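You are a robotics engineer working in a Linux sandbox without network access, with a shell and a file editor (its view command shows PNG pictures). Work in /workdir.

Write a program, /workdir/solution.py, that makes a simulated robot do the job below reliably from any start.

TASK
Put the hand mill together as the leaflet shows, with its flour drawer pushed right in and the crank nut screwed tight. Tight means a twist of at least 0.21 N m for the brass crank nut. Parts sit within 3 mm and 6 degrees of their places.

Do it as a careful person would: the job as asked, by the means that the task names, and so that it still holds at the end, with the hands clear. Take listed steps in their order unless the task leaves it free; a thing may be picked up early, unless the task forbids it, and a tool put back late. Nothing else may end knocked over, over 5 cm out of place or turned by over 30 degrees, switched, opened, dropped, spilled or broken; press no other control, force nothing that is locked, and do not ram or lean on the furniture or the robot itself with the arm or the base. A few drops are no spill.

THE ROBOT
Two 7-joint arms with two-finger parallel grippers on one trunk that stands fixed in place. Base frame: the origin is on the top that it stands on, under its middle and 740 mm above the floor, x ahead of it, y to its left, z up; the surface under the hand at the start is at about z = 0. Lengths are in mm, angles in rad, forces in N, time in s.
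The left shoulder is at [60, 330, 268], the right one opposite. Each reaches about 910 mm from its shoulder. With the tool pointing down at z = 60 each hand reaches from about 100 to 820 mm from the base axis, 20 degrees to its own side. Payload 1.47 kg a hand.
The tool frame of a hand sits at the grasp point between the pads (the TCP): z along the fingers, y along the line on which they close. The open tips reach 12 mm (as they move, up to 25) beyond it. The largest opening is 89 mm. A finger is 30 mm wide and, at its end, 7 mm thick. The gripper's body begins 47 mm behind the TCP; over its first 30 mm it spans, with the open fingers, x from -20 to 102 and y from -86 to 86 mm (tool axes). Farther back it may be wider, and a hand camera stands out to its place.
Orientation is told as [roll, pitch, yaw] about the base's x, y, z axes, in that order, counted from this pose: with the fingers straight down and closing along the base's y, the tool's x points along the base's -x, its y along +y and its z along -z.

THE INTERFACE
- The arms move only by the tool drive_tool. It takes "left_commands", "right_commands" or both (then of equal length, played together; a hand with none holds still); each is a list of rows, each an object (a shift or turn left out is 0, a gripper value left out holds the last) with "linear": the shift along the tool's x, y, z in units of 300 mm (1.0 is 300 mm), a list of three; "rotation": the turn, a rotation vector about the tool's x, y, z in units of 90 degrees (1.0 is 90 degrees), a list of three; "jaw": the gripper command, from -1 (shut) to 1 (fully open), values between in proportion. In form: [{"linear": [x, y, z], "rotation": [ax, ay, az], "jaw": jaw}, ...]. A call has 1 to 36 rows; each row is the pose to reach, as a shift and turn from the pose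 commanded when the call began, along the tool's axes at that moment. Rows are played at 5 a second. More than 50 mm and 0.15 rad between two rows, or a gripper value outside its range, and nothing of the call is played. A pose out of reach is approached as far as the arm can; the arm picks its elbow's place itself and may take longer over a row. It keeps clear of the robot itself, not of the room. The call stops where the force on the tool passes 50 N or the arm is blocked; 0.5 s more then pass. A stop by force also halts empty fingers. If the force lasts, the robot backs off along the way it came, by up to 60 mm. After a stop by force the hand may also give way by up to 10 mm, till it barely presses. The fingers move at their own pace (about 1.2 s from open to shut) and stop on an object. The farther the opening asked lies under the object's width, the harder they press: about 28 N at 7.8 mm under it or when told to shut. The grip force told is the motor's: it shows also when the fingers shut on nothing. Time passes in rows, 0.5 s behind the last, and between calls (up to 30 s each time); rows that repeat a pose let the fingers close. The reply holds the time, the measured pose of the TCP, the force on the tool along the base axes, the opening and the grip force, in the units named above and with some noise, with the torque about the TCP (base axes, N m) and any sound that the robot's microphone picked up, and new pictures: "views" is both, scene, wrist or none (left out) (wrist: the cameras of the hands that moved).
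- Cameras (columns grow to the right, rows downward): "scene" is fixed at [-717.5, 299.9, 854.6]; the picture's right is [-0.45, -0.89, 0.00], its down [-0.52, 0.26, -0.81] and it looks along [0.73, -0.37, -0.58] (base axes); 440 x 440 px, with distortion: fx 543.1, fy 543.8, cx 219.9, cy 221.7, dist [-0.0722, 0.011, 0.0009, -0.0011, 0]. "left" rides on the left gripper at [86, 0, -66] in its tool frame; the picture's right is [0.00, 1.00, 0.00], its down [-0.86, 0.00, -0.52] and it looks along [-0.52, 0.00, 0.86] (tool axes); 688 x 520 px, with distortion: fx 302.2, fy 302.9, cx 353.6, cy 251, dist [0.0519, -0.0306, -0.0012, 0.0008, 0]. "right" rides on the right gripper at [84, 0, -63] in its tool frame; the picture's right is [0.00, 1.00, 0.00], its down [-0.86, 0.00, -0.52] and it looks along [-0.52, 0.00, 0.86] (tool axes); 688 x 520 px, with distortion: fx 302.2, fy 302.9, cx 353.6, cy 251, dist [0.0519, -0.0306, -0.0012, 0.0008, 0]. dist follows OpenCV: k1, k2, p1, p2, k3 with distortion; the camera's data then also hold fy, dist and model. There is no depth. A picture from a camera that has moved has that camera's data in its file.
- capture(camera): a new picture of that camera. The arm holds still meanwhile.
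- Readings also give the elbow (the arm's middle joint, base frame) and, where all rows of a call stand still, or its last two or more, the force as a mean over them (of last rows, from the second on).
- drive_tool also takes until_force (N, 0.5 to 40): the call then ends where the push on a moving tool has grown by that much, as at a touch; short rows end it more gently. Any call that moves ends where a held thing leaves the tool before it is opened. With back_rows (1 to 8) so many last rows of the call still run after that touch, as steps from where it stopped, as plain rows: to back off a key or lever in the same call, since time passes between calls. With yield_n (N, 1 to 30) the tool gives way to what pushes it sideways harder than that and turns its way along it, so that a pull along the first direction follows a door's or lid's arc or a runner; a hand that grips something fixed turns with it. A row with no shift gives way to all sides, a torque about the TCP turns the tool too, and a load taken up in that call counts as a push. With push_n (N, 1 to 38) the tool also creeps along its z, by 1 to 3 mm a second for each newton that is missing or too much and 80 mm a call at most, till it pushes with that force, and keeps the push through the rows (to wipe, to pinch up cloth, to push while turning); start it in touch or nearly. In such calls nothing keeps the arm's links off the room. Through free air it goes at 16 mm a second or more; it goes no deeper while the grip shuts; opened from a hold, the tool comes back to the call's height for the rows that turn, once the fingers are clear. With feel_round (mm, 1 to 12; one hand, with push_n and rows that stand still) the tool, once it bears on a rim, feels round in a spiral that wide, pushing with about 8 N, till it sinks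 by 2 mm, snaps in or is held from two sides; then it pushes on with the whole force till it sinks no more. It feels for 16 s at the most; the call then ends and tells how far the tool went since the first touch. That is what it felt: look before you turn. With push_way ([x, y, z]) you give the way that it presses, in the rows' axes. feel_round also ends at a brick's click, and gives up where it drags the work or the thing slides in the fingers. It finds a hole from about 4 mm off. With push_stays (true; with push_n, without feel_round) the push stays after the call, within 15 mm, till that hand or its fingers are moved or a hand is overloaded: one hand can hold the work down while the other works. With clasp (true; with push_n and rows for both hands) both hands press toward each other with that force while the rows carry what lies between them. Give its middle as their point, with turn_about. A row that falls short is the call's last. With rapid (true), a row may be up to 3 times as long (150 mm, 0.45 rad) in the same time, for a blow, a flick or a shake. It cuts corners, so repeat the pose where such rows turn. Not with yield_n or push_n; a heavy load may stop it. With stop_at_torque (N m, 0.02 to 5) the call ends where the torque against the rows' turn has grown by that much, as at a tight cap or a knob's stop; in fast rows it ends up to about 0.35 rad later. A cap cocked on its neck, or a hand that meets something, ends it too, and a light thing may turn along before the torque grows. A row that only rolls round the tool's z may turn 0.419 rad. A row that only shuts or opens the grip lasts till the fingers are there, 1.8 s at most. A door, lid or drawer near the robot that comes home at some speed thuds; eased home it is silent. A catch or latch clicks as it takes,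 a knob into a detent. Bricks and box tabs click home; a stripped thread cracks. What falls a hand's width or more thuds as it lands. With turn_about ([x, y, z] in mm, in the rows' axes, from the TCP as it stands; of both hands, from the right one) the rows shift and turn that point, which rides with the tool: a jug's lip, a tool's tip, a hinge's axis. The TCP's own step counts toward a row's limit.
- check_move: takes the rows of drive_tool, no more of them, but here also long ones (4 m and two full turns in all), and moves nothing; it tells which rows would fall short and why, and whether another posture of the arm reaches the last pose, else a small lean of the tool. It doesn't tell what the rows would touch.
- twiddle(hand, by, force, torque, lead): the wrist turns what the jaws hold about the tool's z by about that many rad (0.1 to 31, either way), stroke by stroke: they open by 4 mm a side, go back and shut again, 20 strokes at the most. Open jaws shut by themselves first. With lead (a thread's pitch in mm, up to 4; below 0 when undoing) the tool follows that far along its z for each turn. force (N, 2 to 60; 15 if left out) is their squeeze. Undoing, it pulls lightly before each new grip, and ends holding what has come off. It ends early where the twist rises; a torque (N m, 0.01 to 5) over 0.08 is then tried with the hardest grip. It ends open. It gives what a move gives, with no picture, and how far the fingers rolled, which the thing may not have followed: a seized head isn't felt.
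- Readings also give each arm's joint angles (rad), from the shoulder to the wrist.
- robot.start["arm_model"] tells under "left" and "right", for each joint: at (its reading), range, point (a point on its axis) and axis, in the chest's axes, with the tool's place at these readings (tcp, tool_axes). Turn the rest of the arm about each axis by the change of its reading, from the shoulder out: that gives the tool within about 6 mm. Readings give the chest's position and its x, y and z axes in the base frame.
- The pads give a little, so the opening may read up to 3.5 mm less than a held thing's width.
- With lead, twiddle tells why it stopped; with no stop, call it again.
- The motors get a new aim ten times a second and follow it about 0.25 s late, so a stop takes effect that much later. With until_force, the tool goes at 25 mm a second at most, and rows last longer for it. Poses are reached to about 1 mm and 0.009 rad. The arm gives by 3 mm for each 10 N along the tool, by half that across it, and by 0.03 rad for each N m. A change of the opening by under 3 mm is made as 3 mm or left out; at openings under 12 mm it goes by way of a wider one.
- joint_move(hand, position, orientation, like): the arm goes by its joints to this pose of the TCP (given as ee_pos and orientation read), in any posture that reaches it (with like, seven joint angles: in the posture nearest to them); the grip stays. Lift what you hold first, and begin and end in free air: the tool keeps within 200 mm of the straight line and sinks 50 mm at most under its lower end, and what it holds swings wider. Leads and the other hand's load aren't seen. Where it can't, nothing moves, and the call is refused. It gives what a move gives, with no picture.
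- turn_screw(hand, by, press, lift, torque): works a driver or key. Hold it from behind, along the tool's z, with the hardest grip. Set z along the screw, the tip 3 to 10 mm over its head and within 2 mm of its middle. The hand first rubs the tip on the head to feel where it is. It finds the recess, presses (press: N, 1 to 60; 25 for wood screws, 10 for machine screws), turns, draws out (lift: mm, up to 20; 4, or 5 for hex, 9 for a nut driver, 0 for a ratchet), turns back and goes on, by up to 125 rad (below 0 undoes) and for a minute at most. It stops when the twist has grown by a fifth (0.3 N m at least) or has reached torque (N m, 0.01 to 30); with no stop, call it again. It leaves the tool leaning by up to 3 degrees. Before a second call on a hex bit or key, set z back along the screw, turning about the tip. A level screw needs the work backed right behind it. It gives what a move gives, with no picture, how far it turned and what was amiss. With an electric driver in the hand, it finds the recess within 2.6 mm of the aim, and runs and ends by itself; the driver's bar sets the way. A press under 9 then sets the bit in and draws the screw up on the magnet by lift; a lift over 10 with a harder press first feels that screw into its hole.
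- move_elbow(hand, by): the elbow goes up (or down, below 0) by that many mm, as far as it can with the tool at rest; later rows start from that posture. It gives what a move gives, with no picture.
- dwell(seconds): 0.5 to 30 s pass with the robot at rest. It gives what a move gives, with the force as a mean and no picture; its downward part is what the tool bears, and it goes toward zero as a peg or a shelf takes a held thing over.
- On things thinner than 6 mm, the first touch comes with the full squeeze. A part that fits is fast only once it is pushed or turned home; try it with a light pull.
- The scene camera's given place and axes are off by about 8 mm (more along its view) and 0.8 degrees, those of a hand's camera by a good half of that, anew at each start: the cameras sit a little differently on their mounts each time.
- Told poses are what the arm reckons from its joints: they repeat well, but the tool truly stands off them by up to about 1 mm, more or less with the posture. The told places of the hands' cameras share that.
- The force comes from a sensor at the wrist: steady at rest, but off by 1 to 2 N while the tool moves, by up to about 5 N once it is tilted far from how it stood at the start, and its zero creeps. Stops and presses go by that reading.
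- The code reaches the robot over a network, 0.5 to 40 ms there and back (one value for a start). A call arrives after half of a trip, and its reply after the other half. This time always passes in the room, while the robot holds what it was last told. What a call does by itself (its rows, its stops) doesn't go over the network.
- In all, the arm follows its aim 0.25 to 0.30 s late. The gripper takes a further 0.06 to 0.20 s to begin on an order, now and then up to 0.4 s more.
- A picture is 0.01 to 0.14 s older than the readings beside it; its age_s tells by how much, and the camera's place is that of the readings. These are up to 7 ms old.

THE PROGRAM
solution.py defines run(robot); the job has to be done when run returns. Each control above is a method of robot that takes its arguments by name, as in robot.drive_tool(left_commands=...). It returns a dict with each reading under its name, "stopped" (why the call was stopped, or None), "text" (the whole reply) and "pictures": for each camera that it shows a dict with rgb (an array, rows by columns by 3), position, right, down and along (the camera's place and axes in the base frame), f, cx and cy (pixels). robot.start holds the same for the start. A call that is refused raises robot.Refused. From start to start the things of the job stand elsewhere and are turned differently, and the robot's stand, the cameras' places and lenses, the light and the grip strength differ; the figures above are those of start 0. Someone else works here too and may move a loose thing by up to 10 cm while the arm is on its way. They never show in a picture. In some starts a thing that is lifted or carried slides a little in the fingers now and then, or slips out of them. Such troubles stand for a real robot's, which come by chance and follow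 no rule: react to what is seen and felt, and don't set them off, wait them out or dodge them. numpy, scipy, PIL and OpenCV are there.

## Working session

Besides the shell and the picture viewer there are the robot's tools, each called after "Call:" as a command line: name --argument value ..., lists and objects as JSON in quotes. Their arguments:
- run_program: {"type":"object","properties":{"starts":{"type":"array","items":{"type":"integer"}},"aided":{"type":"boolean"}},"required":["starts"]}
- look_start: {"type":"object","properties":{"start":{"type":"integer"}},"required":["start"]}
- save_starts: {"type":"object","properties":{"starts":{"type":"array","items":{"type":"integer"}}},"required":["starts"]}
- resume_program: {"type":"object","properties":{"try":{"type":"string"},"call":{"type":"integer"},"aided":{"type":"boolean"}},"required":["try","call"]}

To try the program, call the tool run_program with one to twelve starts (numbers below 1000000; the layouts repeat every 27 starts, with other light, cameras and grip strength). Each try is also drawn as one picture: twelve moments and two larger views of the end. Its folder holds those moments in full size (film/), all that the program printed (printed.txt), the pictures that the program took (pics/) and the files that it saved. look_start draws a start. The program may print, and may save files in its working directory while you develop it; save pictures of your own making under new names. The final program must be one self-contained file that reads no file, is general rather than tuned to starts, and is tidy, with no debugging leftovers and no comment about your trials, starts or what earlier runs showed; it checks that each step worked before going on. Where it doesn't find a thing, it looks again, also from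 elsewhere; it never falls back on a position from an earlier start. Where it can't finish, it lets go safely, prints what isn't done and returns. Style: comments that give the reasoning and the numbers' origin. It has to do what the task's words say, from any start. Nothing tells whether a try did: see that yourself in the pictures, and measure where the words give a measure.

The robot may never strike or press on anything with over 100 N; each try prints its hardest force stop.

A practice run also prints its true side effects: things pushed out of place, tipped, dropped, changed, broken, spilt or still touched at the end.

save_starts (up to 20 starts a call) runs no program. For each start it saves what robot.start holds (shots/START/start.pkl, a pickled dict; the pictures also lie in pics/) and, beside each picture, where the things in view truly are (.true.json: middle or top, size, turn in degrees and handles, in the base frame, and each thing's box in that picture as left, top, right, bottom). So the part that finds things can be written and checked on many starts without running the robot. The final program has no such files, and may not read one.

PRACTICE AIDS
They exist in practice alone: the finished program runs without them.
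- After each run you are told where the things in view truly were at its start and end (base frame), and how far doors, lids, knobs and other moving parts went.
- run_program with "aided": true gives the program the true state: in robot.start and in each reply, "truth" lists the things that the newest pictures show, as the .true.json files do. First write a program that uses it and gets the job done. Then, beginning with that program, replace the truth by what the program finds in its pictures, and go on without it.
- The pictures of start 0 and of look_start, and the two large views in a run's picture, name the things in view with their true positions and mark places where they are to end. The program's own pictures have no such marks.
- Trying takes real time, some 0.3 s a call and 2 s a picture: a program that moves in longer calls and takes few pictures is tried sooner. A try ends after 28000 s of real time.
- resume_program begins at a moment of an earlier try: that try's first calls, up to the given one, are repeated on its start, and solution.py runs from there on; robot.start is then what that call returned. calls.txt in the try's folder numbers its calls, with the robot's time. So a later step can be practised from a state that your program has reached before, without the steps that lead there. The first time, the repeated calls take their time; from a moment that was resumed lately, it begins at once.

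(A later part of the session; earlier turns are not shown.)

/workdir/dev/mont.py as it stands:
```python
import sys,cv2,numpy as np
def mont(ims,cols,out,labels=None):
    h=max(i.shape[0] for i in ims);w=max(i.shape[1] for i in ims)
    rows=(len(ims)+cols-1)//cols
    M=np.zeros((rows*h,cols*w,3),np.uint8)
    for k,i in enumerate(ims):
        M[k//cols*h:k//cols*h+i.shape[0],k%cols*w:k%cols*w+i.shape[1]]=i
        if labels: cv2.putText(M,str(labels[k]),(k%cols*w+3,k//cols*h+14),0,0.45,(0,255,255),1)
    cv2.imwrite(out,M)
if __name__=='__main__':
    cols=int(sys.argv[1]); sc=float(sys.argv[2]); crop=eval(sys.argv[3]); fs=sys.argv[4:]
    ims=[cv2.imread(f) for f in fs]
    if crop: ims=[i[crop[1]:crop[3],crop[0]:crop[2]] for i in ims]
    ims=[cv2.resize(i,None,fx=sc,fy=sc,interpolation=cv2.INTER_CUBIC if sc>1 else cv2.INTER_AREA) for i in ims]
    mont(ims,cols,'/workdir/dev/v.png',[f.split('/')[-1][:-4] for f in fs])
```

```bash
cd /workdir; cat dev/src/32_fit.py dev/src/40_move.py
```

```text
# ---------------------------------------------------------------------------------------------
# Measuring: fitting the things' edges to pictures
# ---------------------------------------------------------------------------------------------
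# How far a fit may move a thing (standard deviations of shift and rotation vector). The told
# poses are true to about 1 mm, hence the play in z.
STANDING = np.array([50, 50, 0.6, 0.002, 0.002, 1.0])
RIGID = np.array([0.1, 0.1, 0.1, 0.001, 0.001, 0.001])
MOUNT = np.array([6, 6, 6, 0.01, 0.01, 0.01])  # the task's figures for the hands' cameras


class Sighting:
    """One thing in one picture: which of its edges should show, and where they do."""

    def __init__(self, view, thing, others=()):
        """others: further solids that may stand in the line of sight."""
        self.view, self.thing = view, thing
        pose, eye = self.pose, view.pose[:3, 3]
        points = carried(pose, thing.edges[:, :3])
        to_eye = (eye - points) / np.linalg.norm(eye - points, axis=1, keepdims=True)
        facing = (thing.edges[:, 3:6] @ pose[:3, :3].T * to_eye).sum(1)
        side = thing.edges[:, 9]
        use = (side == ANY) | (side * facing > 0.06)
        use &= view.shows(points, view.project(points))
        if use.any():
            use[use] = ~Solids(placed(pose, thing.solids) + list(others)).hide(points[use], eye)
        self.edges = thing.edges[use]

    @property
    def pose(self):
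        return self.view.tool @ self.thing.in_hand if self.thing.held else self.thing.pose

    def expected(self, pose):
        """The marks' pixels, and unit vectors across the edges there."""
        places, out, along = np.split(self.edges[:, :9], 3, axis=1)
        pixels, ahead, outside = self.view.project(
            carried(pose, np.array([places, places + 0.2 * along, places + 0.2 * out])))
        across = (ahead - pixels)[:, ::-1] * [1, -1]
        across *= np.sign((across * (outside - pixels)).sum(1, keepdims=True))
        return pixels, across / np.maximum(np.linalg.norm(across, axis=1, keepdims=True), 1e-9)

    def contrast(self, pixels, across, offsets):
        """The change of colour per pixel across the edges, at offsets from the marks."""
        places = pixels[:, None] + offsets[:, None] * across[:, None]
        slope = self.view.sample(self.view.smooth, places + 0.5 * across[:, None])
        slope -= self.view.sample(self.view.smooth, places - 0.5 * across[:, None])
        right_way = self.edges[:, 10, None] * slope.sum(-1) >= 0
        return np.sqrt((slope ** 2).mean(-1)) * right_way

    def find(self, reach):
        """Looks for each mark up to reach pixels to either side of where it should be."""
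        pixels, self.across = self.expected(self.pose)
        offsets = np.arange(-reach - 0.5, reach + 0.6, 0.5)
        contrast = self.contrast(pixels, self.across, offsets)
        left, middle, right = contrast[:, :-2], contrast[:, 1:-1], contrast[:, 2:]
        peaks = middle * ((middle > left) & (middle >= right))
        best = np.arange(len(peaks)), (peaks * np.exp(-(offsets[1:-1] / reach) ** 2)).argmax(1)
        between_samples = 0.25 * (left - right)[best] / np.minimum((left + right - 2 * middle)[best], -1e-6)
        self.found = pixels + (offsets[1:-1][best[1]] + between_samples.clip(-0.25, 0.25))[:, None] * self.across
        # The grain alone makes slopes of about 1.5 levels a pixel.
        self.weight = np.clip((peaks[best] - 2) / 6, 0, 1)

    def misses(self):
        """In pixels, and their slopes for small moves of the thing and of the camera."""
        to_camera = inverse(self.view.pose) @ self.pose
        own = self.edges[:, :3]
        local = carried(to_camera, own)
        pixels = self.view.pixels_of(local + np.r_[np.zeros((1, 3)), 0.01 * np.eye(3)][:, None])
        misses = ((pixels - self.found) * self.across).sum(-1)
        slope = (misses[1:] - misses[0]).T / 0.01
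        own_slope = slope @ to_camera[:3, :3]
        return (misses[0], np.c_[own_slope, np.cross(own, own_slope)],
                -np.c_[slope, np.cross(local, slope)])

    def agreeing(self):
        """How many marks lie where the pose puts them."""
        return ((np.abs(self.misses()[0]) < 1) & (self.weight > 0.1)).sum()


def fit(sightings, play, reaches=(5, 3, 2), calibrate=False):
    """Moves the things (and, to calibrate, the one camera) till their edges match the pictures.

    play: for each thing, how far it may move, in its own axes. Gauss-Newton steps, in which marks
    that lie far off count less and less as the reach of the search shrinks.
    """
    sightings = [sighting for sighting in sightings if len(sighting.edges)]
    things = list(dict.fromkeys(sighting.thing for sighting in sightings))
    if not things:
        return 0.0
    mount = sightings[0].view.mount
    stiffness = np.concatenate([MOUNT if calibrate else RIGID * 1e-4]
                               + [play[thing] for thing in things]) ** -2.0
    moved = np.r_[mount * calibrate, np.zeros(6 * len(things))]
    for reach in reaches:
        for sighting in sightings:
            sighting.find(reach)
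        for scale in (reach / 2, reach / 3, reach / 4):
            normal, pull = np.diag(stiffness), stiffness * moved
            for sighting in sightings:
                misses, of_thing, of_camera = sighting.misses()
                # Neighbouring marks share their errors, so one counts as if it were 1 px off.
                weight = sighting.weight / (1 + (misses / scale) ** 2) ** 2
                slopes = np.c_[of_camera, of_thing]
                columns = np.r_[0:6, 6 * things.index(sighting.thing) + np.arange(6, 12)]
                normal[np.ix_(columns, columns)] += slopes.T * weight @ slopes
                pull[columns] += slopes.T * weight @ misses
            step = -np.linalg.solve(normal, pull)
            moved += step
            if calibrate:
                mount += step[:6]
            for thing, six in zip(things, step[6:].reshape(-1, 6)):
                if thing.held:
                    thing.in_hand = thing.in_hand @ small_move(six)
                else:
                    thing.pose = thing.pose @ small_move(six)
    return (sum(sighting.agreeing() for sighting in sightings)
            / sum(len(sighting.edges) for sighting in sightings))


# ---------------------------------------------------------------------------------------------
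# Keeping clear, and moving
# ---------------------------------------------------------------------------------------------
OPEN = 88.8  # the largest opening
TRAVEL_SLACK = 15.0  # kept on top of all margins while an arm goes by its joints
SWEEP = np.array([450, 450, 300, 350, 150, 200, 60.0])  # roughly, mm of arm moved per rad


def outline_points(solids):
    """Points round the foot and the top of solids: enough to tell whether they would touch."""
    points = []
    for pose, (a, b, half_height, radius) in solids:
        if radius:
            angles = np.linspace(0, 2 * np.pi, 10 if radius > 15 else 4, endpoint=False)
            rim = radius * np.c_[np.cos(angles), np.sin(angles)]
        else:
            rim = [(x, y) for x in np.linspace(-a, a, 2 + int(a / 12))
                   for y in np.linspace(-b, b, 2 + int(b / 12)) if abs(x) == a or abs(y) == b]
        points += [carried(pose, np.array([(x, y, z) for x, y in rim]))
                   for z in (-half_height, half_height)]
    return np.concatenate(points)


class Clearance:
    """Tells the slack of one arm: its least distance from anything, less the margin for it.

    The margins follow the models' accuracy: fingers and things are known to a millimetre or two,
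    the links' spheres to about 10 mm, the wall to about 15 mm.
    """

    def __init__(self, arm, opening, load=(), skip=(), load_skip=None, other_parked=False):
        """load: solids that the hand holds, in tool axes. skip: things left out. load_skip: things
        that the load is meant to meet; given this, it may meet the table, too."""
        self.arm = arm
        room = arm.room
        hand = hand_spheres(opening)
        points = outline_points(load) if load else np.zeros((0, 3))
        self.hand = np.r_[hand, np.c_[points, np.zeros(len(points))]]
        self.radius = np.r_[LINKS[:, 4], self.hand[:, 3]]
        self.grown = self.radius + np.select([self.radius > 40, self.radius > 10], [10, 3], 0.5)
        is_load = self.radius == 0
        self.on_table = np.where(is_load & (load_skip is not None), -np.inf, self.grown)
        solids, margins, names = list(MAST), [6.0] * len(MAST), ["mast"] * len(MAST)
        for name, thing in room.things.items():
            if name not in skip and thing.pose is not None and not thing.held:
                solids += placed(thing.pose, thing.solids)
                margins += [thing.margin] * len(thing.solids)
                names += [name] * len(thing.solids)
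        self.solids = Solids(solids)
        self.allowance = (self.grown[:, None] + margins).astype(np.float32)
        self.allowance[np.ix_(is_load, np.isin(names, list(load_skip or ())))] = -np.inf
        other = room.other(arm)
        self.other, self.other_radius = other.spheres(other.home if other_parked else other.q,
                                                      hand_spheres(other.opening))
        self.walls = room.walls
        link = np.r_[LINKS[:, 0], np.full(len(self.hand), 6)]
        self.moving = np.arange(len(link)) >= 5  # the first five spheres are the fixed pedestal
        big = (self.radius > 10) | is_load | (np.arange(len(link)) % 4 == 0)
        self.own_pairs = [(np.flatnonzero(big & (link >= 4)), np.flatnonzero(link <= 1)),
                          (np.flatnonzero(big & (link == 6)), np.flatnonzero(np.isin(link, (2, 3))))]

    def surroundings(self, centres, which):
        """The slack of the chosen spheres toward all but the arm itself."""
        slack = (self.solids.distance(centres) - self.allowance[which]).min(-1)
        slack = np.minimum(slack, centres[..., 2] - self.on_table[which])
        if len(self.walls):
            to_wall = -(centres[..., :2] @ self.walls[:, :2].T + self.walls[:, 2]).max(-1)
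            slack = np.minimum(slack, to_wall - self.grown[which] - 15)
        to_other = (cdist(centres.reshape(-1, 3), self.other) - self.other_radius).min(1)
        return np.minimum(slack, to_other.reshape(slack.shape) - self.grown[which] - 8).min(-1)

    def of_hand(self, tools):
        centres = np.array([carried(tool, self.hand[:, :3]) for tool in tools])
        return self.surroundings(centres, slice(len(LINKS), None))

    def of_postures(self, q):
        centres, _ = self.arm.spheres(q, self.hand)
        slack = self.surroundings(centres[:, self.moving], self.moving)
        for far, near in self.own_pairs:
            gaps = np.linalg.norm(centres[:, far, None] - centres[:, None, near], axis=-1)
            gaps -= self.radius[far, None] + self.radius[near] + 6
            slack = np.minimum(slack, gaps.min((1, 2)))
        return slack

    def best_posture(self, tools):
        """(cost, posture) to begin with for going straight through the poses, or None.

        In straight moves the arm changes its joints as little as it can, so each posture is
        followed by the nearest one at the next pose.
        """
        steps = [tools[0]]
        for goal in tools[1:]:
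            steps += between(steps[-1], goal, 35, 0.3)
        if self.of_hand(steps).min() < 0:
            return None
        trail = []
        for tool in steps:
            options = self.arm.postures(tool)
            if not len(options):
                return None
            trail.append(options[cdist(trail[-1], options).argmin(1)] if trail else options)
        trail = np.stack(trail, 1)
        trail = trail[np.abs(np.diff(trail, axis=1)).max((1, 2), initial=0) < 0.45]
        cost = self.arm.strain(trail).max(1, initial=0)
        order = np.argsort(cost)
        for first in range(0, len(order), 24):
            batch = order[first:first + 24:2]
            slack = self.of_postures(trail[batch].reshape(-1, 7)).reshape(len(batch), -1).min(1)
            if slack.max() >= 0:
                total = np.where(slack >= 0, cost[batch] + 4 / (slack + 2).clip(2, 20), np.inf)
                return total.min(), trail[batch[total.argmin()], 0]
        return None

    def path(self, start, goal):
        """Postures between which the arm can go by its joints, or None.

        Shortest path over a set of way points; a leg is tested only once a path wants it.
        """
        ends = np.array([start, goal])
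        end_slack = self.of_postures(ends)

        def spare(q):
            # The slack asked for tapers toward the ends, which may lie close to things.
            near = cdist(q * SWEEP, ends * SWEEP)
            asked = np.minimum((end_slack - 0.5 + 0.05 * near).min(1), TRAVEL_SLACK)
            return self.of_postures(q) - asked

        def leg_cost(a, b):
            q = np.linspace(a, b, 3 + int(np.abs((b - a) * SWEEP).sum() / 25))
            if spare(q[2::5]).min() < 0 or spare(q).min() < 0:
                return np.inf
            # A load is best carried upright.
            tilt = np.arccos(-self.arm.frames(q)[1][:, 6, 2, 2].clip(-1, 1)).max()
            return 2500 * max(0.0, tilt - 0.25) if (self.radius == 0).any() else 0.0

        if leg_cost(start, goal) == 0:
            return [start, goal]
        nodes = self.arm.way_points(start, goal)
        nodes = np.r_[ends, nodes[spare(nodes) > 0]]
        length = cdist(nodes * SWEEP, nodes * SWEEP)
        cost, tested = length + length ** 2 / 3000 + 60, set()
        for _ in range(500):
            total, before = dijkstra(cost, indices=0, return_predecessors=True)
            if not np.isfinite(total[1]):
                break
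            route = [1]
            while route[0]:
                route.insert(0, before[route[0]])
            legs = [leg for leg in zip(route, route[1:]) if leg not in tested]
            if not legs:
                return list(nodes[route])
            for a, b in legs:
                tested |= {(a, b), (b, a)}
                cost[a, b] = cost[b, a] = cost[a, b] + leg_cost(nodes[a], nodes[b])
        return None


def between(start, goal, step, turn):
    """Evenly spaced poses on the straight way from start to goal, without start."""
    six = six_of(inverse(start) @ goal)
    count = int(max(np.linalg.norm(six[:3]) / step, np.linalg.norm(six[3:]) / turn)) + 1
    return [start @ small_move(six * k / count) for k in range(1, count + 1)]


class Arm(Build):
    """One arm with its hand: readings and moves."""

    def __init__(self, name, robot, room):
        super().__init__(name, robot.start)
        self.robot, self.room = robot, room
        self.random = np.random.default_rng(1)
        self.load = None  # the thing in the hand
        self.read(robot.start)
        self.aim = self.tool  # the commanded pose, from which rows count
        self.home = self.q  # where it waits while the other arm works
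        self.mount = np.zeros(6)
        self.camera = inverse(self.tool) @ told_pose(robot.start["pictures"][name])

    def read(self, reply):
        turn = Rotation.from_euler("xyz", reply[self.name + "_orientation"]).as_matrix()
        self.tool = pose_of(reply[self.name + "_ee_pos"], turn) @ DOWN
        self.q = np.array(reply[self.name + "_joint angles"]) * self.signs
        self.opening = reply[self.name + "_grip_width"]
        self.force = np.array(reply[self.name + "_contact_force"])
        self.moment = np.array(reply[self.name + "_moment"])

    def call(self, control, aim, **arguments):
        """Runs a control that is meant to leave the commanded pose at aim."""
        reply = getattr(self.robot, control)(**arguments)
        for arm in self.room.arms:
            arm.read(reply)
        # Readings scatter by up to 1.5 mm about the commanded pose, so the aim is the better guess
        # of it, unless the call ended elsewhere. A touch puts the tool off it, too.
        off = six_of(inverse(aim) @ self.tool)
        went_there = np.linalg.norm(off[:3]) < 2 and np.linalg.norm(off[3:]) < 0.02
        if reply["stopped"] or "push_n" in arguments:
            self.aim = self.tool
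        else:
            self.aim = aim if went_there or "until_force" in arguments else self.tool
        if reply["stopped"] and "held thing left" in reply["stopped"]:
            raise Slipped("the part slipped out of the fingers")
        return reply

    def play(self, poses, opening=None, **options):
        rows = []
        for pose in poses:
            six = six_of(inverse(self.aim) @ pose)
            rows.append({"linear": (six[:3] / 300).tolist(),
                         "rotation": (six[3:] / (np.pi / 2)).tolist()})
            if opening is not None:
                rows[-1]["jaw"] = float(np.clip(2 * opening / OPEN - 1, -1, 1))
        return self.call("drive_tool", poses[-1], **{self.name + "_commands": rows}, **options)

    def straight(self, goal, step=25, **options):
        """Goes straight to a pose at step mm a row. Tells whether it got there unstopped."""
        poses = between(self.aim, goal, step, 0.12)
        for first in range(0, len(poses), 36):
            if self.play(poses[first:first + 36], **options)["stopped"]:
                return False
        return True

    def go(self, goal, step=25):
        """A straight move through free air."""
        if not self.straight(goal, step) or apart(self.tool, goal) > 12:
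            raise Trouble(f"the {self.name} hand was held up on its way")

    def grip(self, opening):
        aim = self.aim
        self.play([aim], opening)
        self.aim = aim

    def view_of(self, picture):
        # A picture comes without readings, but with the place of its camera.
        tool = told_pose(picture) @ inverse(self.camera)
        return View(picture, tool, self.mount, self.room.robot_spheres())

    def look(self):
        return self.view_of(self.robot.capture(camera=self.name)["pictures"][self.name])

    def clearance(self):
        """For the arm as it is now."""
        load = placed(self.load.in_hand, self.load.solids) if self.load else ()
        return Clearance(self, self.opening, load)

    def way_points(self, start, goal):
        """Postures to travel by: above both ends, and scattered over the arm's reach."""
        found = []
        for end in (start, goal):
            for height in (30, 70, 120, 180, 250):
                options = self.postures(raised(self.tool_at(end), height))
                found += list(options[np.argsort(cdist([end], options)[0])[:1]])
        while len(found) < 170:
            place = self.random.uniform([-150, -650, -100], [650, 650, 170]) + self.shoulder
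            options = self.postures(upright(*place, self.random.uniform(0, 7)) @ DOWN)
            if len(options):
                # Mostly easy postures, but some like those at the ends, should these be odd.
                like = (start, goal, None, None)[len(found) % 4]
                cost = (self.strain(options * [1, 1, 1, 1, 1, 1, 0]) if like is None
                        else cdist([like[:6]], options[:, :6])[0])
                q = options[cost.argmin()]
                share = np.linalg.norm((q - [start, goal])[:, :6] * SWEEP[:6], axis=1) + 1
                q[6] = (start[6] * share[1] + goal[6] * share[0]) / share.sum()
                q[6] = np.clip(q[6] + self.random.normal(0, 0.4), -2.8, 2.8)
                found.append(q)
        return np.array(found)

    def travel(self, goal):
        """Goes to a posture by the joints, round all that is known to be in the way."""
        for _ in range(4):
            route = self.clearance().path(self.q, goal)
            if route and all(self.leg(a, b) for a, b in zip(route, route[1:])):
                return
        raise Trouble(f"the {self.name} arm found no free way")

    def leg(self, start, goal):
        """joint_move takes another posture where the tool would stray 200 mm from the straight
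        line or sink by 50 mm, so a leg is halved till it keeps well within that."""
        q = np.linspace(start, goal, 9)
        places = self.frames(q)[0][:, 6]
        stray = np.linalg.norm(places - np.linspace(places[0], places[-1], 9), axis=1).max()
        sink = places[[0, -1], 2].min() - places[:, 2].min()
        if stray > 80 or sink > 20 or np.abs(goal - start)[:6].max() > 1.2:
            return self.leg(start, q[4]) and self.leg(q[4], goal)
        tool = self.tool_at(goal)
        angles = Rotation.from_matrix((tool @ DOWN)[:3, :3]).as_euler("xyz")
        try:
            reply = self.call("joint_move", tool, hand=self.name, position=tool[:3, 3].tolist(),
                              orientation=angles.tolist(), like=(goal * self.signs).tolist())
        except self.robot.Refused:
            return False
        if reply["stopped"]:
            raise Trouble(f"the {self.name} arm met something on its way")
        return np.abs(self.q - goal).max() < 0.3
```

```bash
cd /workdir; cat dev/src/50_room.py dev/src/60_job.py; cat dev/hook_log.py dev/hook_aid.py
```

```text
# ---------------------------------------------------------------------------------------------
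# The room: what is where
# ---------------------------------------------------------------------------------------------
LOOKOUT_HEIGHT = 335.0  # the open fingers then pass 58 mm over the tallest thing, the leaflet
LOOKOUT_TURNS = np.radians([-135, -45, 45, 135])  # of the last joint: four pictures all round


class Room:
    def __init__(self, robot):
        self.robot = robot
        self.things = mill_things()
        self.arms = [Arm(name, robot, self) for name in ("right", "left")]
        pictures = robot.start["pictures"]
        self.overview = [arm.view_of(pictures[arm.name]) for arm in self.arms]
        self.scene = View(pictures["scene"], None, np.zeros(6), self.robot_spheres())
        self.been = np.zeros((0, 2))
        self.update_walls()

    def other(self, arm):
        return self.arms[arm is self.arms[0]]

    def robot_spheres(self):
        mast = np.array(beads(0, (0, 0, 25), (0, 0, 85), 60, 2) + beads(0, (-5, 0, 110), (-170, 0, 750), 30, 22))
        parts = [arm.spheres(arm.q, hand_spheres(arm.opening)) for arm in self.arms]
        parts.append((mast[:, 1:4], mast[:, 4]))
        return tuple(np.concatenate(arrays) for arrays in zip(*parts))

    def update_walls(self):
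        self.been = np.r_[self.been, self.robot_spheres()[0][:, :2]]
        self.walls = find_walls(self.overview + [self.scene], self.been)

    def standing(self, without=()):
        return [thing for thing in self.things.values()
                if thing.pose is not None and not thing.held and thing not in without]

    def sighting(self, view, thing):
        others = [solid for other in self.standing([thing]) for solid in placed(other.pose, other.solids)]
        for arm in self.arms:
            if arm.load and arm.load is not thing:
                others += placed(arm.tool @ arm.load.in_hand, arm.load.solids)
        return Sighting(view, thing, others)

    def go_to_lookout(self, arm, wanted):
        """Takes the hand as near to a place high over the table as it can turn all round there."""
        clearance = arm.clearance()
        places = grid_points(np.arange(60, 700, 40.0), np.arange(-600, 601, 40.0), LOOKOUT_HEIGHT)
        places = places.reshape(-1, 3)
        for place in places[np.argsort(np.linalg.norm(places[:, :2] - wanted, axis=1))[:150]]:
            x, y, _ = place - arm.shoulder
            options = arm.postures(upright(*place, np.arctan2(y, x) + np.pi) @ DOWN)
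            if len(options) and arm.strain(options).min() < 1:
                turning = np.tile(options[arm.strain(options).argmin()], (13, 1))
                turning[:, 6] = np.linspace(LOOKOUT_TURNS[0], LOOKOUT_TURNS[-1], 13)
                if clearance.of_postures(turning).min() > TRAVEL_SLACK:
                    arm.travel(turning[0 if arm.q[6] < 0 else -1])
                    return
        raise Trouble(f"the {arm.name} hand has no room to look round")

    def look_round(self, arm):
        views = []
        for turn in LOOKOUT_TURNS[::1 if arm.q[6] < 0 else -1]:
            if views:
                arm.travel(np.r_[arm.q[:6], turn])
            views.append(arm.look())
        return views

    def survey(self):
        # Till the things are found, anything up to the leaflet's height may stand anywhere.
        unknown = Thing("unknown", [block(210, 1200, -900, 900, 0, 265)], [circle(1, 0)])
        unknown.pose = np.eye(4)
        self.things["unknown"] = unknown
        for arm in sorted(self.arms, key=lambda arm: arm.mirror * arm.tool[1, 3] * -1):
            self.go_to_lookout(arm, (320, -230 * arm.mirror))
        rounds = {arm: self.look_round(arm) for arm in self.arms}
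        for views in rounds.values():
            calibrate_by_fingers(views)
            self.overview += views
        self.update_walls()
        self.find_things(self.overview)
        del self.things["unknown"]
        for arm, views in rounds.items():
            self.calibrate(views)
        for arm in self.arms:
            self.choose_home(arm)

    def calibrate(self, views):
        things = [thing for thing in self.standing() if thing.name not in ("shaft", "leaflet")]
        fingers = finger_sighting(views)
        play = {thing: STANDING for thing in things} | {fingers.thing: RIGID * 3}
        for reaches in ((6, 4), (3, 2)):
            sightings = [self.sighting(view, thing) for view in views for thing in things]
            fit(sightings + [fingers], play, reaches, calibrate=True)
        for thing in things:
            thing.pose = upright(*thing.pose[:2, 3], 0, yaw_of(thing.pose))

    def choose_home(self, arm):
        """The arm waits drawn in, high up and turned away from the middle of the table."""
        clearance = arm.clearance()
        for bearing in np.radians([90, 110, 70, 130, 50, 150, 30]) * -arm.mirror:
            place = arm.shoulder + rot_z(bearing) @ [290, 0, LOOKOUT_HEIGHT - arm.shoulder[2]]
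            options = arm.postures(upright(*place, bearing + np.pi) @ DOWN)
            arm.home = options[arm.strain(options).argmin()]
            if clearance.of_postures(arm.home[None])[0] > TRAVEL_SLACK:
                return
        arm.home = arm.q

    def make_way_for(self, arm):
        other = self.other(arm)
        if np.abs(other.q - other.home).max() > 0.3:
            other.travel(other.home)


def finger_sighting(views):
    """The fingers are the one thing that stays dark in all pictures of a hand's camera."""
    view = copy.copy(views[0])
    view.smooth = np.max([each.smooth for each in views], axis=0)
    view.sight = np.full_like(view.sight, 1e4)
    return Sighting(view, open_fingers())


def calibrate_by_fingers(views):
    """A camera that sits 10 mm off sees the fingers 30 px off."""
    fingers = finger_sighting(views)
    fit([fingers], {fingers.thing: RIGID}, (40, 25, 12, 6, 3), calibrate=True)
    for view in views:
        view.draw_robot()


# ---------------------------------------------------------------------------------------------
# The job
# ---------------------------------------------------------------------------------------------
TURNS = 16  # how many ways round a round part the hand may take it


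class Step:
    """How a part is held, and where it goes."""

    def __init__(self, name, width, opening, tips, seat, entry):
        """width: what the fingers close on; opening: theirs before and after; tips: their height
        over the part's foot. seat: the foot's height in the mill; entry: where it may first touch."""
        self.name, self.width, self.opening = name, width, opening
        self.tips, self.seat, self.entry = tips, seat, entry

    def grasps(self, thing):
        """(kind, pose of the tool in the part's axes). Those of a kind differ only by a turn
        that leaves the part looking the same."""
        height = self.tips + finger_reach(self.width)
        if thing.symmetry == 1:
            return [(k, upright(z=height, yaw=k * np.pi) @ DOWN) for k in range(2)]
        kinds = TURNS // thing.symmetry if thing.symmetry else 1
        return [(k % kinds, upright(z=height, yaw=2 * np.pi * k / TURNS) @ DOWN) for k in range(TURNS)]

    def way_in(self):
        """The part's poses in the base's axes, from where it hovers to where it is let go."""
        return [upright(z=self.entry + 20), upright(z=self.seat)]


class DrawerStep(Step):
    def grasps(self, thing):
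        height = self.tips + finger_reach(self.width)
        found = []
        for lean in (0, 0.2, -0.2):
            for yaw in (np.pi / 2, -np.pi / 2):
                tool = upright(0, 18, height, yaw) @ DOWN @ pose_of(turn=rot_y(lean))
                found.append((len(found), tool))
        return found

    def way_in(self):
        return [upright(0, -146, 75), upright(0, -146, self.seat + 0.5), upright(0, -108, self.seat + 0.5)]


STEPS = [DrawerStep("drawer", 56, 72, 8, 14, 14),
         Step("bed stone", 58, 74, 11, 62, 98),
         Step("runner stone", 58, 74, 5, 86, 98),
         Step("casing", 84, OPEN, 40, 62, 126),
         Step("cover", 54, 70, 16, 121, 128),
         Step("hopper", 22.4, 34, 44, 135, 148),
         Step("shaft", 14.4, 34, 100, 108, 196),
         Step("crank", 25, 40, 1.5, 230, 253),
         Step("nut", 29.5, 44, 7, 240, 253)]


class Job:
    def __init__(self, robot):
        self.room = Room(robot)
        self.things = self.room.things
        self.mill = ["base"]  # the parts that are in their places

    def pick_way(self, thing, grasp):
        """The tool's poses from where it looks at a part down to where it holds it."""
        tool = thing.pose @ grasp
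        return [raised(tool, max(110 - tool[2, 3], 60)), tool]

    def plan_pick(self, arm, step, grasp):
        thing = self.things[step.name]
        clearance = Clearance(arm, step.opening, placed(inverse(grasp), thing.solids)[:0],
                              skip=[step.name], other_parked=True)
        return clearance.best_posture(self.pick_way(thing, grasp))

    def plan_place(self, arm, step, grasp, way, touching):
        thing = self.things[step.name]
        clearance = Clearance(arm, step.opening, placed(inverse(grasp), thing.solids),
                              skip=[step.name], load_skip=touching, other_parked=True)
        return clearance.best_posture([pose @ grasp for pose in way])

    def choose(self, step, way, touching):
        """The arm and grasp that suit both the part's place and the way it has to go."""
        best = None
        for arm in self.room.arms:
            picks, places = {}, {}
            for kind, grasp in step.grasps(self.things[step.name]):
                plan = self.plan_pick(arm, step, grasp)
                if plan and (kind not in picks or plan[0] < picks[kind][0]):
                    picks[kind] = (*plan, grasp)
            for kind, grasp in step.grasps(self.things[step.name]):
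                plan = kind in picks and self.plan_place(arm, step, grasp, way, touching)
                if plan and (best is None or plan[0] + picks[kind][0] < best[0]):
                    best = (plan[0] + picks[kind][0], arm, *picks[kind][1:])
        return best

    def way_in(self, step):
        return [self.things["base"].pose @ pose for pose in step.way_in()]

    def measure(self, view, thing, play=STANDING, reaches=(6, 3, 2)):
        quality = fit([self.room.sighting(view, thing)], {thing: play}, reaches)
        return quality

    def pick(self, arm, step, posture, grasp):
        thing = self.things[step.name]
        self.room.make_way_for(arm)
        if abs(arm.opening - OPEN) > 3:
            arm.grip(OPEN)
        arm.travel(posture)
        view = arm.look()
        if step.name == "shaft":
            self.measure(view, self.things["holder"])
            thing.pose = raised(self.things["holder"].pose, 8)
        else:
            before = yaw_of(thing.pose)
            self.measure(view, thing)
            thing.pose[2, 3] = 0
            if not thing.symmetry:
                thing.pose = upright(*thing.pose[:3, 3], before)
        thing.pose = upright(*thing.pose[:3, 3], yaw_of(thing.pose))
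        above, tool = self.pick_way(thing, grasp)
        arm.play(between(arm.aim, above, 10, 0.1), step.opening)
        arm.grip(step.opening)
        if not arm.straight(tool, 5, until_force=8):
            raise Trouble(f"the fingers met something on their way down to the {step.name}")
        arm.grip(0)
        print("grip", arm.opening, six_of(inverse(tool) @ arm.tool), arm.force)
        if abs(arm.opening - step.width) > 4:
            raise Trouble(f"the fingers did not close on the {step.name}")
        thing.in_hand = inverse(arm.tool) @ thing.pose
        thing.in_hand[1, 3] = 0
        arm.load = thing
        arm.look()
        arm.go(raised(tool, 45), 8)
        arm.go(above)
        print("lifted", arm.force)

    def seats(self, step):
        thing = self.things[step.name]
        count = thing.symmetry or TURNS
        return [upright(yaw=2 * np.pi * k / count) for k in range(count)]

    def place(self, arm, step):
        thing, base = self.things[step.name], self.things["base"]
        options = []
        for turn in self.seats(step):
            plan = self.plan_place(arm, step, turn @ inverse(thing.in_hand), self.way_in(step), self.mill)
            if plan:
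                options.append((*plan, turn))
        _, posture, turn = min(options, key=lambda option: option[0])
        arm.travel(posture)
        view = arm.look()
        print("base", self.measure(view, base))
        base.pose = upright(*base.pose[:2, 3], 0, yaw_of(base.pose))
        way = [pose @ turn @ inverse(thing.in_hand) for pose in self.way_in(step)]
        if step.name == "drawer":
            arm.go(way[0])
            arm.straight(way[1], 5, until_force=6)
            self.state(arm, step)
            arm.look()
            arm.straight(way[2], 3, until_force=6)
            self.state(arm, step)
        else:
            arm.go(raised(way[0], -16), 8)
            self.state(arm, step)
            arm.straight(raised(way[1], -6), 3, until_force=6)
            self.state(arm, step)
            arm.play([arm.aim] * 8, push_n=15)
            self.state(arm, step)
            arm.look()
        thing.pose = arm.tool @ thing.in_hand
        if step.name == "nut":
            for k in range(3):
                reply = arm.call("twiddle", arm.aim, hand=arm.name, by=15, force=15, torque=0.3, lead=1.25)
                self.state(arm, step)
                arm.look()
                if reply["stopped"]:
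                    break
        thing.in_hand, arm.load = None, None
        arm.grip(step.opening)
        arm.go(raised(arm.aim, 60))
        arm.look()
        self.mill.append(step.name)

    def state(self, arm, step):
        part = inverse(self.things["base"].pose) @ arm.tool @ self.things[step.name].in_hand
        print(step.name, "at", part[:3, 3], "force", arm.force, "opening", arm.opening)

    def push_drawer(self, arm):
        base, drawer = self.things["base"], self.things["drawer"]
        arm.grip(0)
        turn = pose_of(turn=(inverse(base.pose) @ arm.aim)[:3, :3])
        way = [base.pose @ upright(0, y, z) @ turn for y, z in ((-160, 110), (-160, 50), (-110, 50))]
        arm.go(way[0])
        arm.straight(way[1], 5, until_force=6)
        arm.straight(way[2], 3, until_force=6)
        print("pushed", (inverse(base.pose) @ arm.tool)[:3, 3], arm.force)
        arm.go(way[1])
        arm.go(way[0])
        arm.look()
        drawer.pose = base.pose @ upright(0, -70, 14)

    def run(self):
        self.room.survey()
        for step in STEPS:
            for attempt in range(5):
                _, arm, posture, grasp = self.choose(step, self.way_in(step), self.mill)
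                try:
                    self.pick(arm, step, posture, grasp)
                    self.place(arm, step)
                    break
                except Trouble as trouble:
                    print(step.name, trouble)
                    self.things[step.name].in_hand = arm.load = None
                    arm.grip(step.opening)
                    arm.go(raised(arm.aim, max(30, 200 - arm.aim[2, 3])))
                    self.room.find_things([arm.look()])
            if step.name == "drawer":
                self.push_drawer(arm)


def run(robot):
    Job(robot).run()


# ======================= dev hooks (not in the final program) =======================
import pickle as _pickle, sys as _sys, time as _time, traceback as _tb
np.set_printoptions(suppress=True, precision=2, linewidth=160)
LOG = []
TRUTH = {}
class _Robot:
    def __init__(self, robot):
        self._r = robot; self.start = robot.start; self.Refused = robot.Refused; self.n = 0; self.pics = 0
        self._note(robot.start)
    def _note(self, reply):
        for t in reply.get("truth") or []: TRUTH[t["name"]] = t
    def __getattr__(self, name):
        def f(**k):
            self.n += 1
            try:
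                r = getattr(self._r, name)(**k)
            except self.Refused as e:
                print(f"  [{self.n}] {name} REFUSED {e}"); raise
            self._note(r)
            self.last = r
            return r
        return f
TRACE = open("trace.txt", "w")
_call = Arm.call
def _call2(self, control, aim, **k):
    try:
        return _call(self, control, aim, **k)
    finally:
        r = self.robot.last
        opts = {a: b for a, b in k.items() if not a.endswith("commands") and a not in ("hand", "position", "orientation", "like")}
        rows = k.get(self.name + "_commands", [])
        off = six_of(inverse(aim) @ self.tool)
        known = ("text", "truth", "pictures", "arm_model", "t", "stopped")
        extra = {a: b for a, b in r.items() if not a.startswith(("left_", "right_", "chest", "stopped ", "left joints", "right joints")) and a not in known}
        stop = (r.get("stopped") or "").replace("the force on the tool changed by as much as was asked; the commanded pose now lies on the row's line, as far along as the tool got", "touch")
        fr = _sys._getframe(1); chain = []
        while fr and len(chain) < 4 and fr.f_code.co_name != "run":
            chain.append(fr.f_code.co_name); fr = fr.f_back
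        print(self.robot.n, f"t={r.get('t')}", self.name[0], "<".join(chain), len(rows), opts or "", "aim", aim[:3, 3].round(1), "off", off[:3].round(1), (off[3:] * 1000).round(), "F", self.force, "M", self.moment, "w", self.opening, stop, extra or "", file=TRACE, flush=True)
        if "push_n" in k or control == "twiddle": print("   TEXT", " | ".join(l for l in r["text"].splitlines() if not l.startswith(("left_", "right_", "chest", "truth")))[:900], file=TRACE, flush=True)
Arm.call = _call2
_print = print
def print(*a, **k):
    if "file" in k or not QUIET or a[0] == "cpu": _print(*a, **k)
    if "file" not in k: _print("#", *a, file=TRACE, flush=True)
QUIET = True
_look = Arm.look
def _look2(self):
    r = self.robot.capture(camera=self.name); pic = r["pictures"][self.name]
    self.robot.pics += 1
    fr = _sys._getframe(1)
    LOG.append(dict(call=self.robot.n, arm=self.name, where=fr.f_code.co_name, line=fr.f_lineno, pic={k: v for k, v in pic.items() if k != "rgb"}, png=cv2.imencode(".png", np.asarray(pic["rgb"], np.uint8))[1] if SAVE_PICS else None,
                    truth=r.get("truth"), all_truth=dict(TRUTH), q={a.name: a.q for a in self.room.arms}, opening={a.name: a.opening for a in self.room.arms}, tool=self.tool, camera=self.camera,
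                    mount=self.mount.copy(), poses={n: t.pose for n, t in self.room.things.items()}, load=self.load and (self.load.name, self.load.in_hand)))
    return self.view_of(pic)
Arm.look = _look2
SAVE_PICS = False
_run = run
def run(robot):
    t = _time.process_time()
    rb = _Robot(robot)
    try:
        _run(rb)
    except Exception:
        _tb.print_exc(file=TRACE); _print(_tb.format_exc().splitlines()[-1])
    finally:
        _pickle.dump(LOG, open("log.pkl", "wb"))
        print("cpu", round(_time.process_time() - t), "calls", rb.n, "pics", rb.pics)
TRUE_NAMES={'hand mill base':('base',(0,20,-49)),'flour drawer':('drawer',(0,-20,-20)),'grey bed stone':('bed stone',(0,0,-12)),'beige runner stone':('runner stone',(0,0,-20)),
 'stone casing':('casing',(0,0,-33)),'mill cover':('cover',(0,0,-13.5)),'blue hopper':('hopper',(0,0,-30)),'drive shaft':('shaft',(0,0,-72)),'mill crank':('crank',(-4.5,0,-23)),
 'brass crank nut':('nut',(0,0,-8.5)),'mill leaflet':('leaflet',(0,0,-132.5)),'shaft holder':('holder',(0,0,-20))}
def true_poses(truth):
    out={}
    for t in truth:
        if t['name'] in TRUE_NAMES:
            n,o=TRUE_NAMES[t['name']]
            p=upright(*t['centre'],np.radians(t['yaw']))@upright(*o)
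            if abs(p[2,3])<1.1: p[2,3]=0
            out[n]=p
    return out
def _find(self, views):
    for t in TRUTH.values():
        if t['tilt'] > 8: print('TILTED', t); raise RuntimeError('tilted')
    for n, p in true_poses(list(TRUTH.values())).items():
        if self.things[n].pose is None or apart(p, self.things[n].pose) > 6: self.things[n].pose = p
    print("missing:", [n for n, t in self.things.items() if t.pose is None])
Room.find_things = _find
```

```bash
cd /workdir; cat dev/common.py dev/truthmap.py dev/lg.py dev/t_plan.py; cat dev/lay.txt | head -60; ls runs
```

```text
import sys,glob,pickle,json,time,os; sys.path.insert(0,'/workdir/dev')
exec(''.join(open(f).read() for f in sorted(glob.glob('/workdir/dev/src/*.py'))))
from mont import mont
np.set_printoptions(suppress=True,linewidth=200,precision=2)
class FakeRobot:
    def __init__(s,start): s.start=start
def truth_of(s):
    T={}
    for c in ('scene','left','right'):
        for t in json.load(open(f'/workdir/shots/{s%27}/pics/000_{c}.true.json'))['things']: T[t['name']]=t
    return T
def tool_of(d,n): return pose_of(d[n+'_ee_pos'],Rotation.from_euler('xyz',d[n+'_orientation']).as_matrix())@DOWN
def view_of(d,mounts,n=None,bare=False):
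    n=n or list(d['pictures'])[0]
    tool=tool_of(d,n); h=hand_spheres(d[n+'_grip_width'])
    if bare: h=h[:0]
    return View(d['pictures'][n],tool,mounts[n],(carried(tool,h[:,:3]),h[:,3]))
def draw(sightings,scale=3,pad=25,gain=1.0):
    v=sightings[0].view
    px=np.concatenate([s.expected(s.pose)[0] for s in sightings if len(s.edges)] or [np.array([[344,260.]])])
    x0,y0=np.maximum(px.min(0)-pad,0).astype(int); x1,y1=(px.max(0)+pad).astype(int)
    im=np.clip(v.rgb[y0:y1,x0:x1,::-1]*gain,0,255).astype(np.uint8)
    if scale>20: scale=scale/max(im.shape[:2])
    im=cv2.resize(im,None,fx=scale,fy=scale,interpolation=cv2.INTER_CUBIC)
    for s in sightings:
        if not len(s.edges): continue
        p,_=s.expected(s.pose)
        ok=(np.abs(s.misses()[0])<1)&(s.weight>0.1) if hasattr(s,'found') else np.zeros(len(p),bool)
        for q,o in zip(p,ok):
            cv2.circle(im,tuple((((q-[x0,y0]+0.5)*scale-0.5)*16).round().astype(int)),20,(0,255,0) if o else (255,0,255),-1,cv2.LINE_AA,4)
    return im
def finger_fit(views):
    import copy
    v=copy.copy(views[0]); v.smooth=np.max([w.smooth for w in views],0); v.rgb=v.smooth; v.sight=np.full_like(v.sight,1e4)
    f=open_fingers(); s=Sighting(v,f)
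    q=fit([s],{f:RIGID},reaches=(40,25,12,6,3),calibrate=True)
    return s,q
def rectify(v,pose,z,half,res=0.2,cx=0,cy=0,grid=10,gain=1):
    xs=np.arange(-half,half,res)
    P=grid_points(xs+cx,xs+cy,z).transpose(1,0,2)[::-1]
    im=np.clip(v.sample(v.rgb,v.project(carried(pose,P)))[...,::-1]*gain,0,255).astype(np.uint8).copy()
    for g in np.arange(-200,201,grid):
        i=int(round((g-cx+half)/res)); j=len(xs)-1-int(round((g-cy+half)/res))
        for gy in np.arange(-200,201,grid):
            jj=len(xs)-1-int(round((gy-cy+half)/res))
            cv2.circle(im,(i,jj),1,(0,0,255) if g and gy else (255,255,0),-1)
    return im
_init=Thing.__init__
def _init2(self,name,solids,edges,*a,**k):
    _init(self,name,solids,edges,*a,**k); self.groups=[len(e) for e in edges]
    self.edges=np.c_[self.edges,np.repeat(np.arange(len(edges)),self.groups)]
Thing.__init__=_init2
exec(open('/workdir/dev/truthmap.py').read())
def dims(sightings,quiet=False):
    """per edge group: shift along out and along z that best explains the misses; applied"""
    th=sightings[0].thing; rows=[]
    for s in sightings:
        if not len(s.edges): continue
        m,J,_=s.misses(); rows.append(np.c_[s.edges[:,11],m,(J[:,:3]*s.edges[:,3:6]).sum(1),J[:,2],s.weight])
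    rows=np.concatenate(rows); out=[]
    for g in range(len(th.groups)):
        r=rows[rows[:,0]==g]
        if len(r)<4: out.append((g,0,0,0,0,0,0)); continue
        x=np.zeros(2)
        for sc in (2,1,.7,.5):
            w=r[:,4]/(1+((r[:,1]+r[:,2:4]@x)/sc)**2)**2
            H=r[:,2:4].T*w@r[:,2:4]+np.eye(2)*0.3
            x=-np.linalg.solve(H,r[:,2:4].T*w@r[:,1])
        res=r[:,1]+r[:,2:4]@x
        k=th.edges[:,11]==g; th.edges[k,:3]+=th.edges[k,3:6]*x[0]+[0,0,x[1]]
        out.append((g,len(r),np.mean((np.abs(res)<1)&(r[:,4]>.1)),np.median(np.abs(res)),*np.sqrt(np.diag(np.linalg.inv(H)))*.5,0))
    return out
def report(th,orig,out):
    for g,n,ok,med,s1,s2,_ in out:
        k=np.flatnonzero(th.edges[:,11]==g)[0]; e=th.edges[k]; d=e[:3]-orig[k,:3]
        print(f'   {th.name} g{g} at {e[:3].round(2)} out {e[3:6].round(0)} d_out {d[:2]@e[3:5]:+.2f}±{s1:.2f} dz {d[2]:+.2f}±{s2:.2f} n={n} ok={ok:.2f} med={med:.2f}')
TRUE_NAMES={'hand mill base':('base',(0,20,-49)),'flour drawer':('drawer',(0,-20,-20)),'grey bed stone':('bed stone',(0,0,-12)),'beige runner stone':('runner stone',(0,0,-20)),
 'stone casing':('casing',(0,0,-33)),'mill cover':('cover',(0,0,-13.5)),'blue hopper':('hopper',(0,0,-30)),'drive shaft':('shaft',(0,0,-72)),'mill crank':('crank',(-4.5,0,-23)),
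 'brass crank nut':('nut',(0,0,-8.5)),'mill leaflet':('leaflet',(0,0,-132.5)),'shaft holder':('holder',(0,0,-20))}
def true_poses(truth):
    out={}
    for t in truth:
        if t['name'] in TRUE_NAMES:
            n,o=TRUE_NAMES[t['name']]
            p=upright(*t['centre'],np.radians(t['yaw']))@upright(*o)
            if abs(p[2,3])<1.1: p[2,3]=0
            out[n]=p
    return out
import pickle,sys,glob
run=glob.glob("/workdir/runs/*"+sys.argv[1].replace(":","_start"))[0]
L=pickle.load(open(run+'/log.pkl','rb')); last={}
for e in L:
    ch=[]
    for t in e['truth'] or []:
        v=(t['centre'],t['yaw'],t['tilt'])
        if last.get(t['name'],v)!=v: ch.append(f"{t['name']} {v}")
        last[t['name']]=v
    if ch or len(sys.argv)>2: print(e['call'],e['arm'],e['where'],e['tool'][:3,3].round(),*ch)
from common import *
lay={}
for l in open('lay.txt'):
    if l[0].isdigit(): s=int(l.split()[0]); lay[s]=[]
    else:
        n=l[:l.index('[')].strip(); c=eval(l[l.index('['):l.index(']')+1]); lay[s].append(dict(name=n,centre=c,yaw=float(l.split()[-2])))
for s in map(int,sys.argv[1:]) if sys.argv[1:] else range(27):
    st=pickle.load(open(f'/workdir/shots/{s}/start.pkl','rb'))
    j=Job(FakeRobot(st)); TP=true_poses(lay[s])
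    for n,p in TP.items(): j.things[n].pose=p
    if 'holder' not in TP and 'shaft' in TP: j.things['holder'].pose=raised(TP['shaft'],-8)
    for a in j.room.arms: j.room.choose_home(a)
    out=[]; t=time.time()
    for step in STEPS:
        th=j.things[step.name]
        if th.pose is None: out.append('?'); continue
        b=j.choose(step,j.way_in(step),j.mill)
        out.append(f'{b[1].name[0]}{b[0]:.1f}' if b else 'NO-'+step.name)
        th.pose=j.things['base'].pose@(upright(z=step.seat) if step.name!='drawer' else upright(0,-70,14)); j.mill.append(step.name)
    print(s,*out,round(time.time()-t),[round(np.degrees(a.home[0])) for a in j.room.arms],flush=True)
0 L [461.5, 33.3, 319.6] R [453.8, -401.5, 317.8] cam [-717.5  299.9  854.6] 543.1 (440, 440, 3) (520, 688, 3) 302.2 302.2 sh [60.0, 330.0, 0.0] [0.1, 0.1, 268.2]
     hand mill base [188.0, -224.0, 49.0] [150.0, 190.0, 98.0] -126.0 0
     flour drawer [121.0, -39.0, 20.0] [62.0, 100.0, 40.0] 40.0 0
     grey bed stone [438.0, -379.0, 12.0] [57.0, 57.0, 24.0] 70.0 0
     beige runner stone [271.0, -491.0, 20.0] [58.0, 58.0, 40.0] -160.0 0
     stone casing [255.0, 48.0, 33.0] [83.0, 83.0, 66.0] 15.0 0
     mill cover [48.0, 123.0, 14.0] [82.0, 82.0, 27.0] -52.0 0
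     blue hopper [540.0, -158.0, 30.0] [86.0, 86.0, 60.0] -41.0 0
     drive shaft [626.0, -238.0, 80.0] [14.0, 14.0, 144.0] -46.0 0
     mill crank [196.0, 176.0, 23.0] [155.0, 36.0, 46.0] -118.0 0
     brass crank nut [302.0, -117.0, 9.0] [29.0, 29.0, 17.0] -77.0 0
     mill leaflet [565.0, 83.0, 133.0] [420.0, 193.0, 265.0] -44.0 0
     shaft holder [626.0, -238.0, 20.0] [80.0, 80.0, 40.0] -46.0 0
1 L [450.1, 455.0, 289.3] R [462.8, 15.6, 353.1] cam [-549.3 -186.1 1001.2] 543.1 (440, 440, 3) (520, 688, 3) 302.2 302.2 sh [60.0, 330.0, 0.0] [-0.1, 0.3, 268.0]
     hand mill base [430.0, 124.0, 49.0] [150.0, 190.0, 98.0] 52.0 0
     flour drawer [301.0, 328.0, 20.0] [62.0, 100.0, 40.0] -159.0 0
     grey bed stone [357.0, -47.0, 12.0] [57.0, 57.0, 24.0] -70.0 0
     stone casing [598.0, 230.0, 33.0] [83.0, 83.0, 66.0] 165.0 0
     mill cover [478.0, 356.0, 14.0] [82.0, 82.0, 27.0] -85.0 0
     blue hopper [198.0, 106.0, 30.0] [86.0, 86.0, 60.0] 66.0 0
     drive shaft [134.0, -204.0, 80.0] [14.0, 14.0, 144.0] -138.0 0
     mill crank [599.0, 434.0, 23.0] [155.0, 36.0, 46.0] -64.0 0
     brass crank nut [251.0, -110.0, 9.0] [29.0, 29.0, 17.0] 88.0 0
     mill leaflet [570.0, -88.0, 133.0] [420.0, 193.0, 265.0] -133.0 0
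2 L [462.0, -21.3, 314.9] R [209.8, -701.2, 311.2] cam [ 643.  -963.5  675.5] 339.0 (440, 440, 3) (520, 688, 3) 302.2 302.2 sh [60.0, 330.0, 0.0] [0.1, -0.2, 267.9]
     hand mill base [291.0, -352.0, 49.0] [150.0, 190.0, 98.0] -21.0 0
     flour drawer [332.0, -118.0, 20.0] [62.0, 100.0, 40.0] 40.0 0
     grey bed stone [522.0, -375.0, 12.0] [57.0, 57.0, 24.0] 47.0 0
     beige runner stone [429.0, -99.0, 20.0] [58.0, 58.0, 40.0] 130.0 0
     stone casing [381.0, 11.0, 33.0] [83.0, 83.0, 66.0] -62.0 0
     mill cover [137.0, -67.0, 14.0] [82.0, 82.0, 27.0] -28.0 0
     blue hopper [482.0, -252.0, 30.0] [86.0, 86.0, 60.0] 116.0 0
     drive shaft [649.0, -240.0, 80.0] [14.0, 14.0, 144.0] -22.0 0
     mill crank [360.0, 200.0, 23.0] [155.0, 36.0, 46.0] -88.0 0
     brass crank nut [637.0, -358.0, 9.0] [29.0, 29.0, 17.0] -39.0 0
     mill leaflet [674.0, -21.0, 133.0] [420.0, 193.0, 265.0] -47.0 0
     shaft holder [649.0, -240.0, 20.0] [80.0, 80.0, 40.0] -22.0 0
3 L [463.2, -0.9, 334.9] R [368.8, -279.3, 325.8] cam [ 725.  -817.1  659.4] 359.9 (440, 440, 3) (520, 688, 3) 302.2 302.2 sh [60.0, 330.0, 0.0] [0.2, -0.1, 267.9]
     hand mill base [447.0, -132.0, 49.0] [150.0, 190.0, 98.0] -135.0 0
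     flour drawer [137.0, -83.0, 20.0] [62.0, 100.0, 40.0] -50.0 0
     grey bed stone [424.0, -434.0, 12.0] [57.0, 57.0, 24.0] 27.0 0
     beige runner stone [332.0, -374.0, 20.0] [58.0, 58.0, 40.0] 31.0 0
     stone casing [336.0, 171.0, 33.0] [83.0, 83.0, 66.0] 153.0 0
     mill cover [234.0, -252.0, 14.0] [82.0, 82.0, 27.0] -101.0 0
     blue hopper [387.0, -268.0, 30.0] [86.0, 86.0, 60.0] -129.0 0
     drive shaft [590.0, -253.0, 80.0] [14.0, 14.0, 144.0] -67.0 0
     mill crank [241.0, 88.0, 23.0] [155.0, 36.0, 46.0] 138.0 0
     brass crank nut [571.0, -422.0, 9.0] [29.0, 29.0, 17.0] 105.0 0
     mill leaflet [617.0, 18.0, 133.0] [420.0, 193.0, 265.0] -38.0 0
     shaft holder [590.0, -253.0, 20.0] [80.0, 80.0, 40.0] -67.0 0
4 L [381.6, 87.9, 305.2] R [386.3, -254.9, 350.5] cam [  529.9 -1180.9   928.1] 543.1 (440, 440, 3) (520, 688, 3) 302.2 302.2 sh [60.0, 330.0, 0.0] [-0.0, -0.1, 268.0]
     hand mill base [403.0, -144.0, 49.0] [150.0, 190.0, 98.0] -40.0 0
     flour drawer [220.0, -302.0, 20.0] [62.0, 100.0, 40.0] 167.0 0
     grey bed stone [596.0, -458.0, 12.0] [57.0, 57.0, 24.0] -130.0 0
     beige runner stone [479.0, -392.0, 20.0] [58.0, 58.0, 40.0] -79.0 0
     stone casing [350.0, 31.0, 33.0] [83.0, 83.0, 66.0] 81.0 0
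     mill cover [239.0, -45.0, 14.0] [82.0, 82.0, 27.0] -76.0 0
     blue hopper [621.0, -251.0, 30.0] [86.0, 86.0, 60.0] -75.0 0
     drive shaft [723.0, -341.0, 80.0] [14.0, 14.0, 144.0] -24.0 0
     mill crank [315.0, 258.0, 23.0] [155.0, 36.0, 46.0] 99.0 0
002_start1
004_start4
005_start4
006_start4
007_start14
008_start21
009_start9
010_start9
011_start16
012_start2
012_start3
012_start5
012_start9
```

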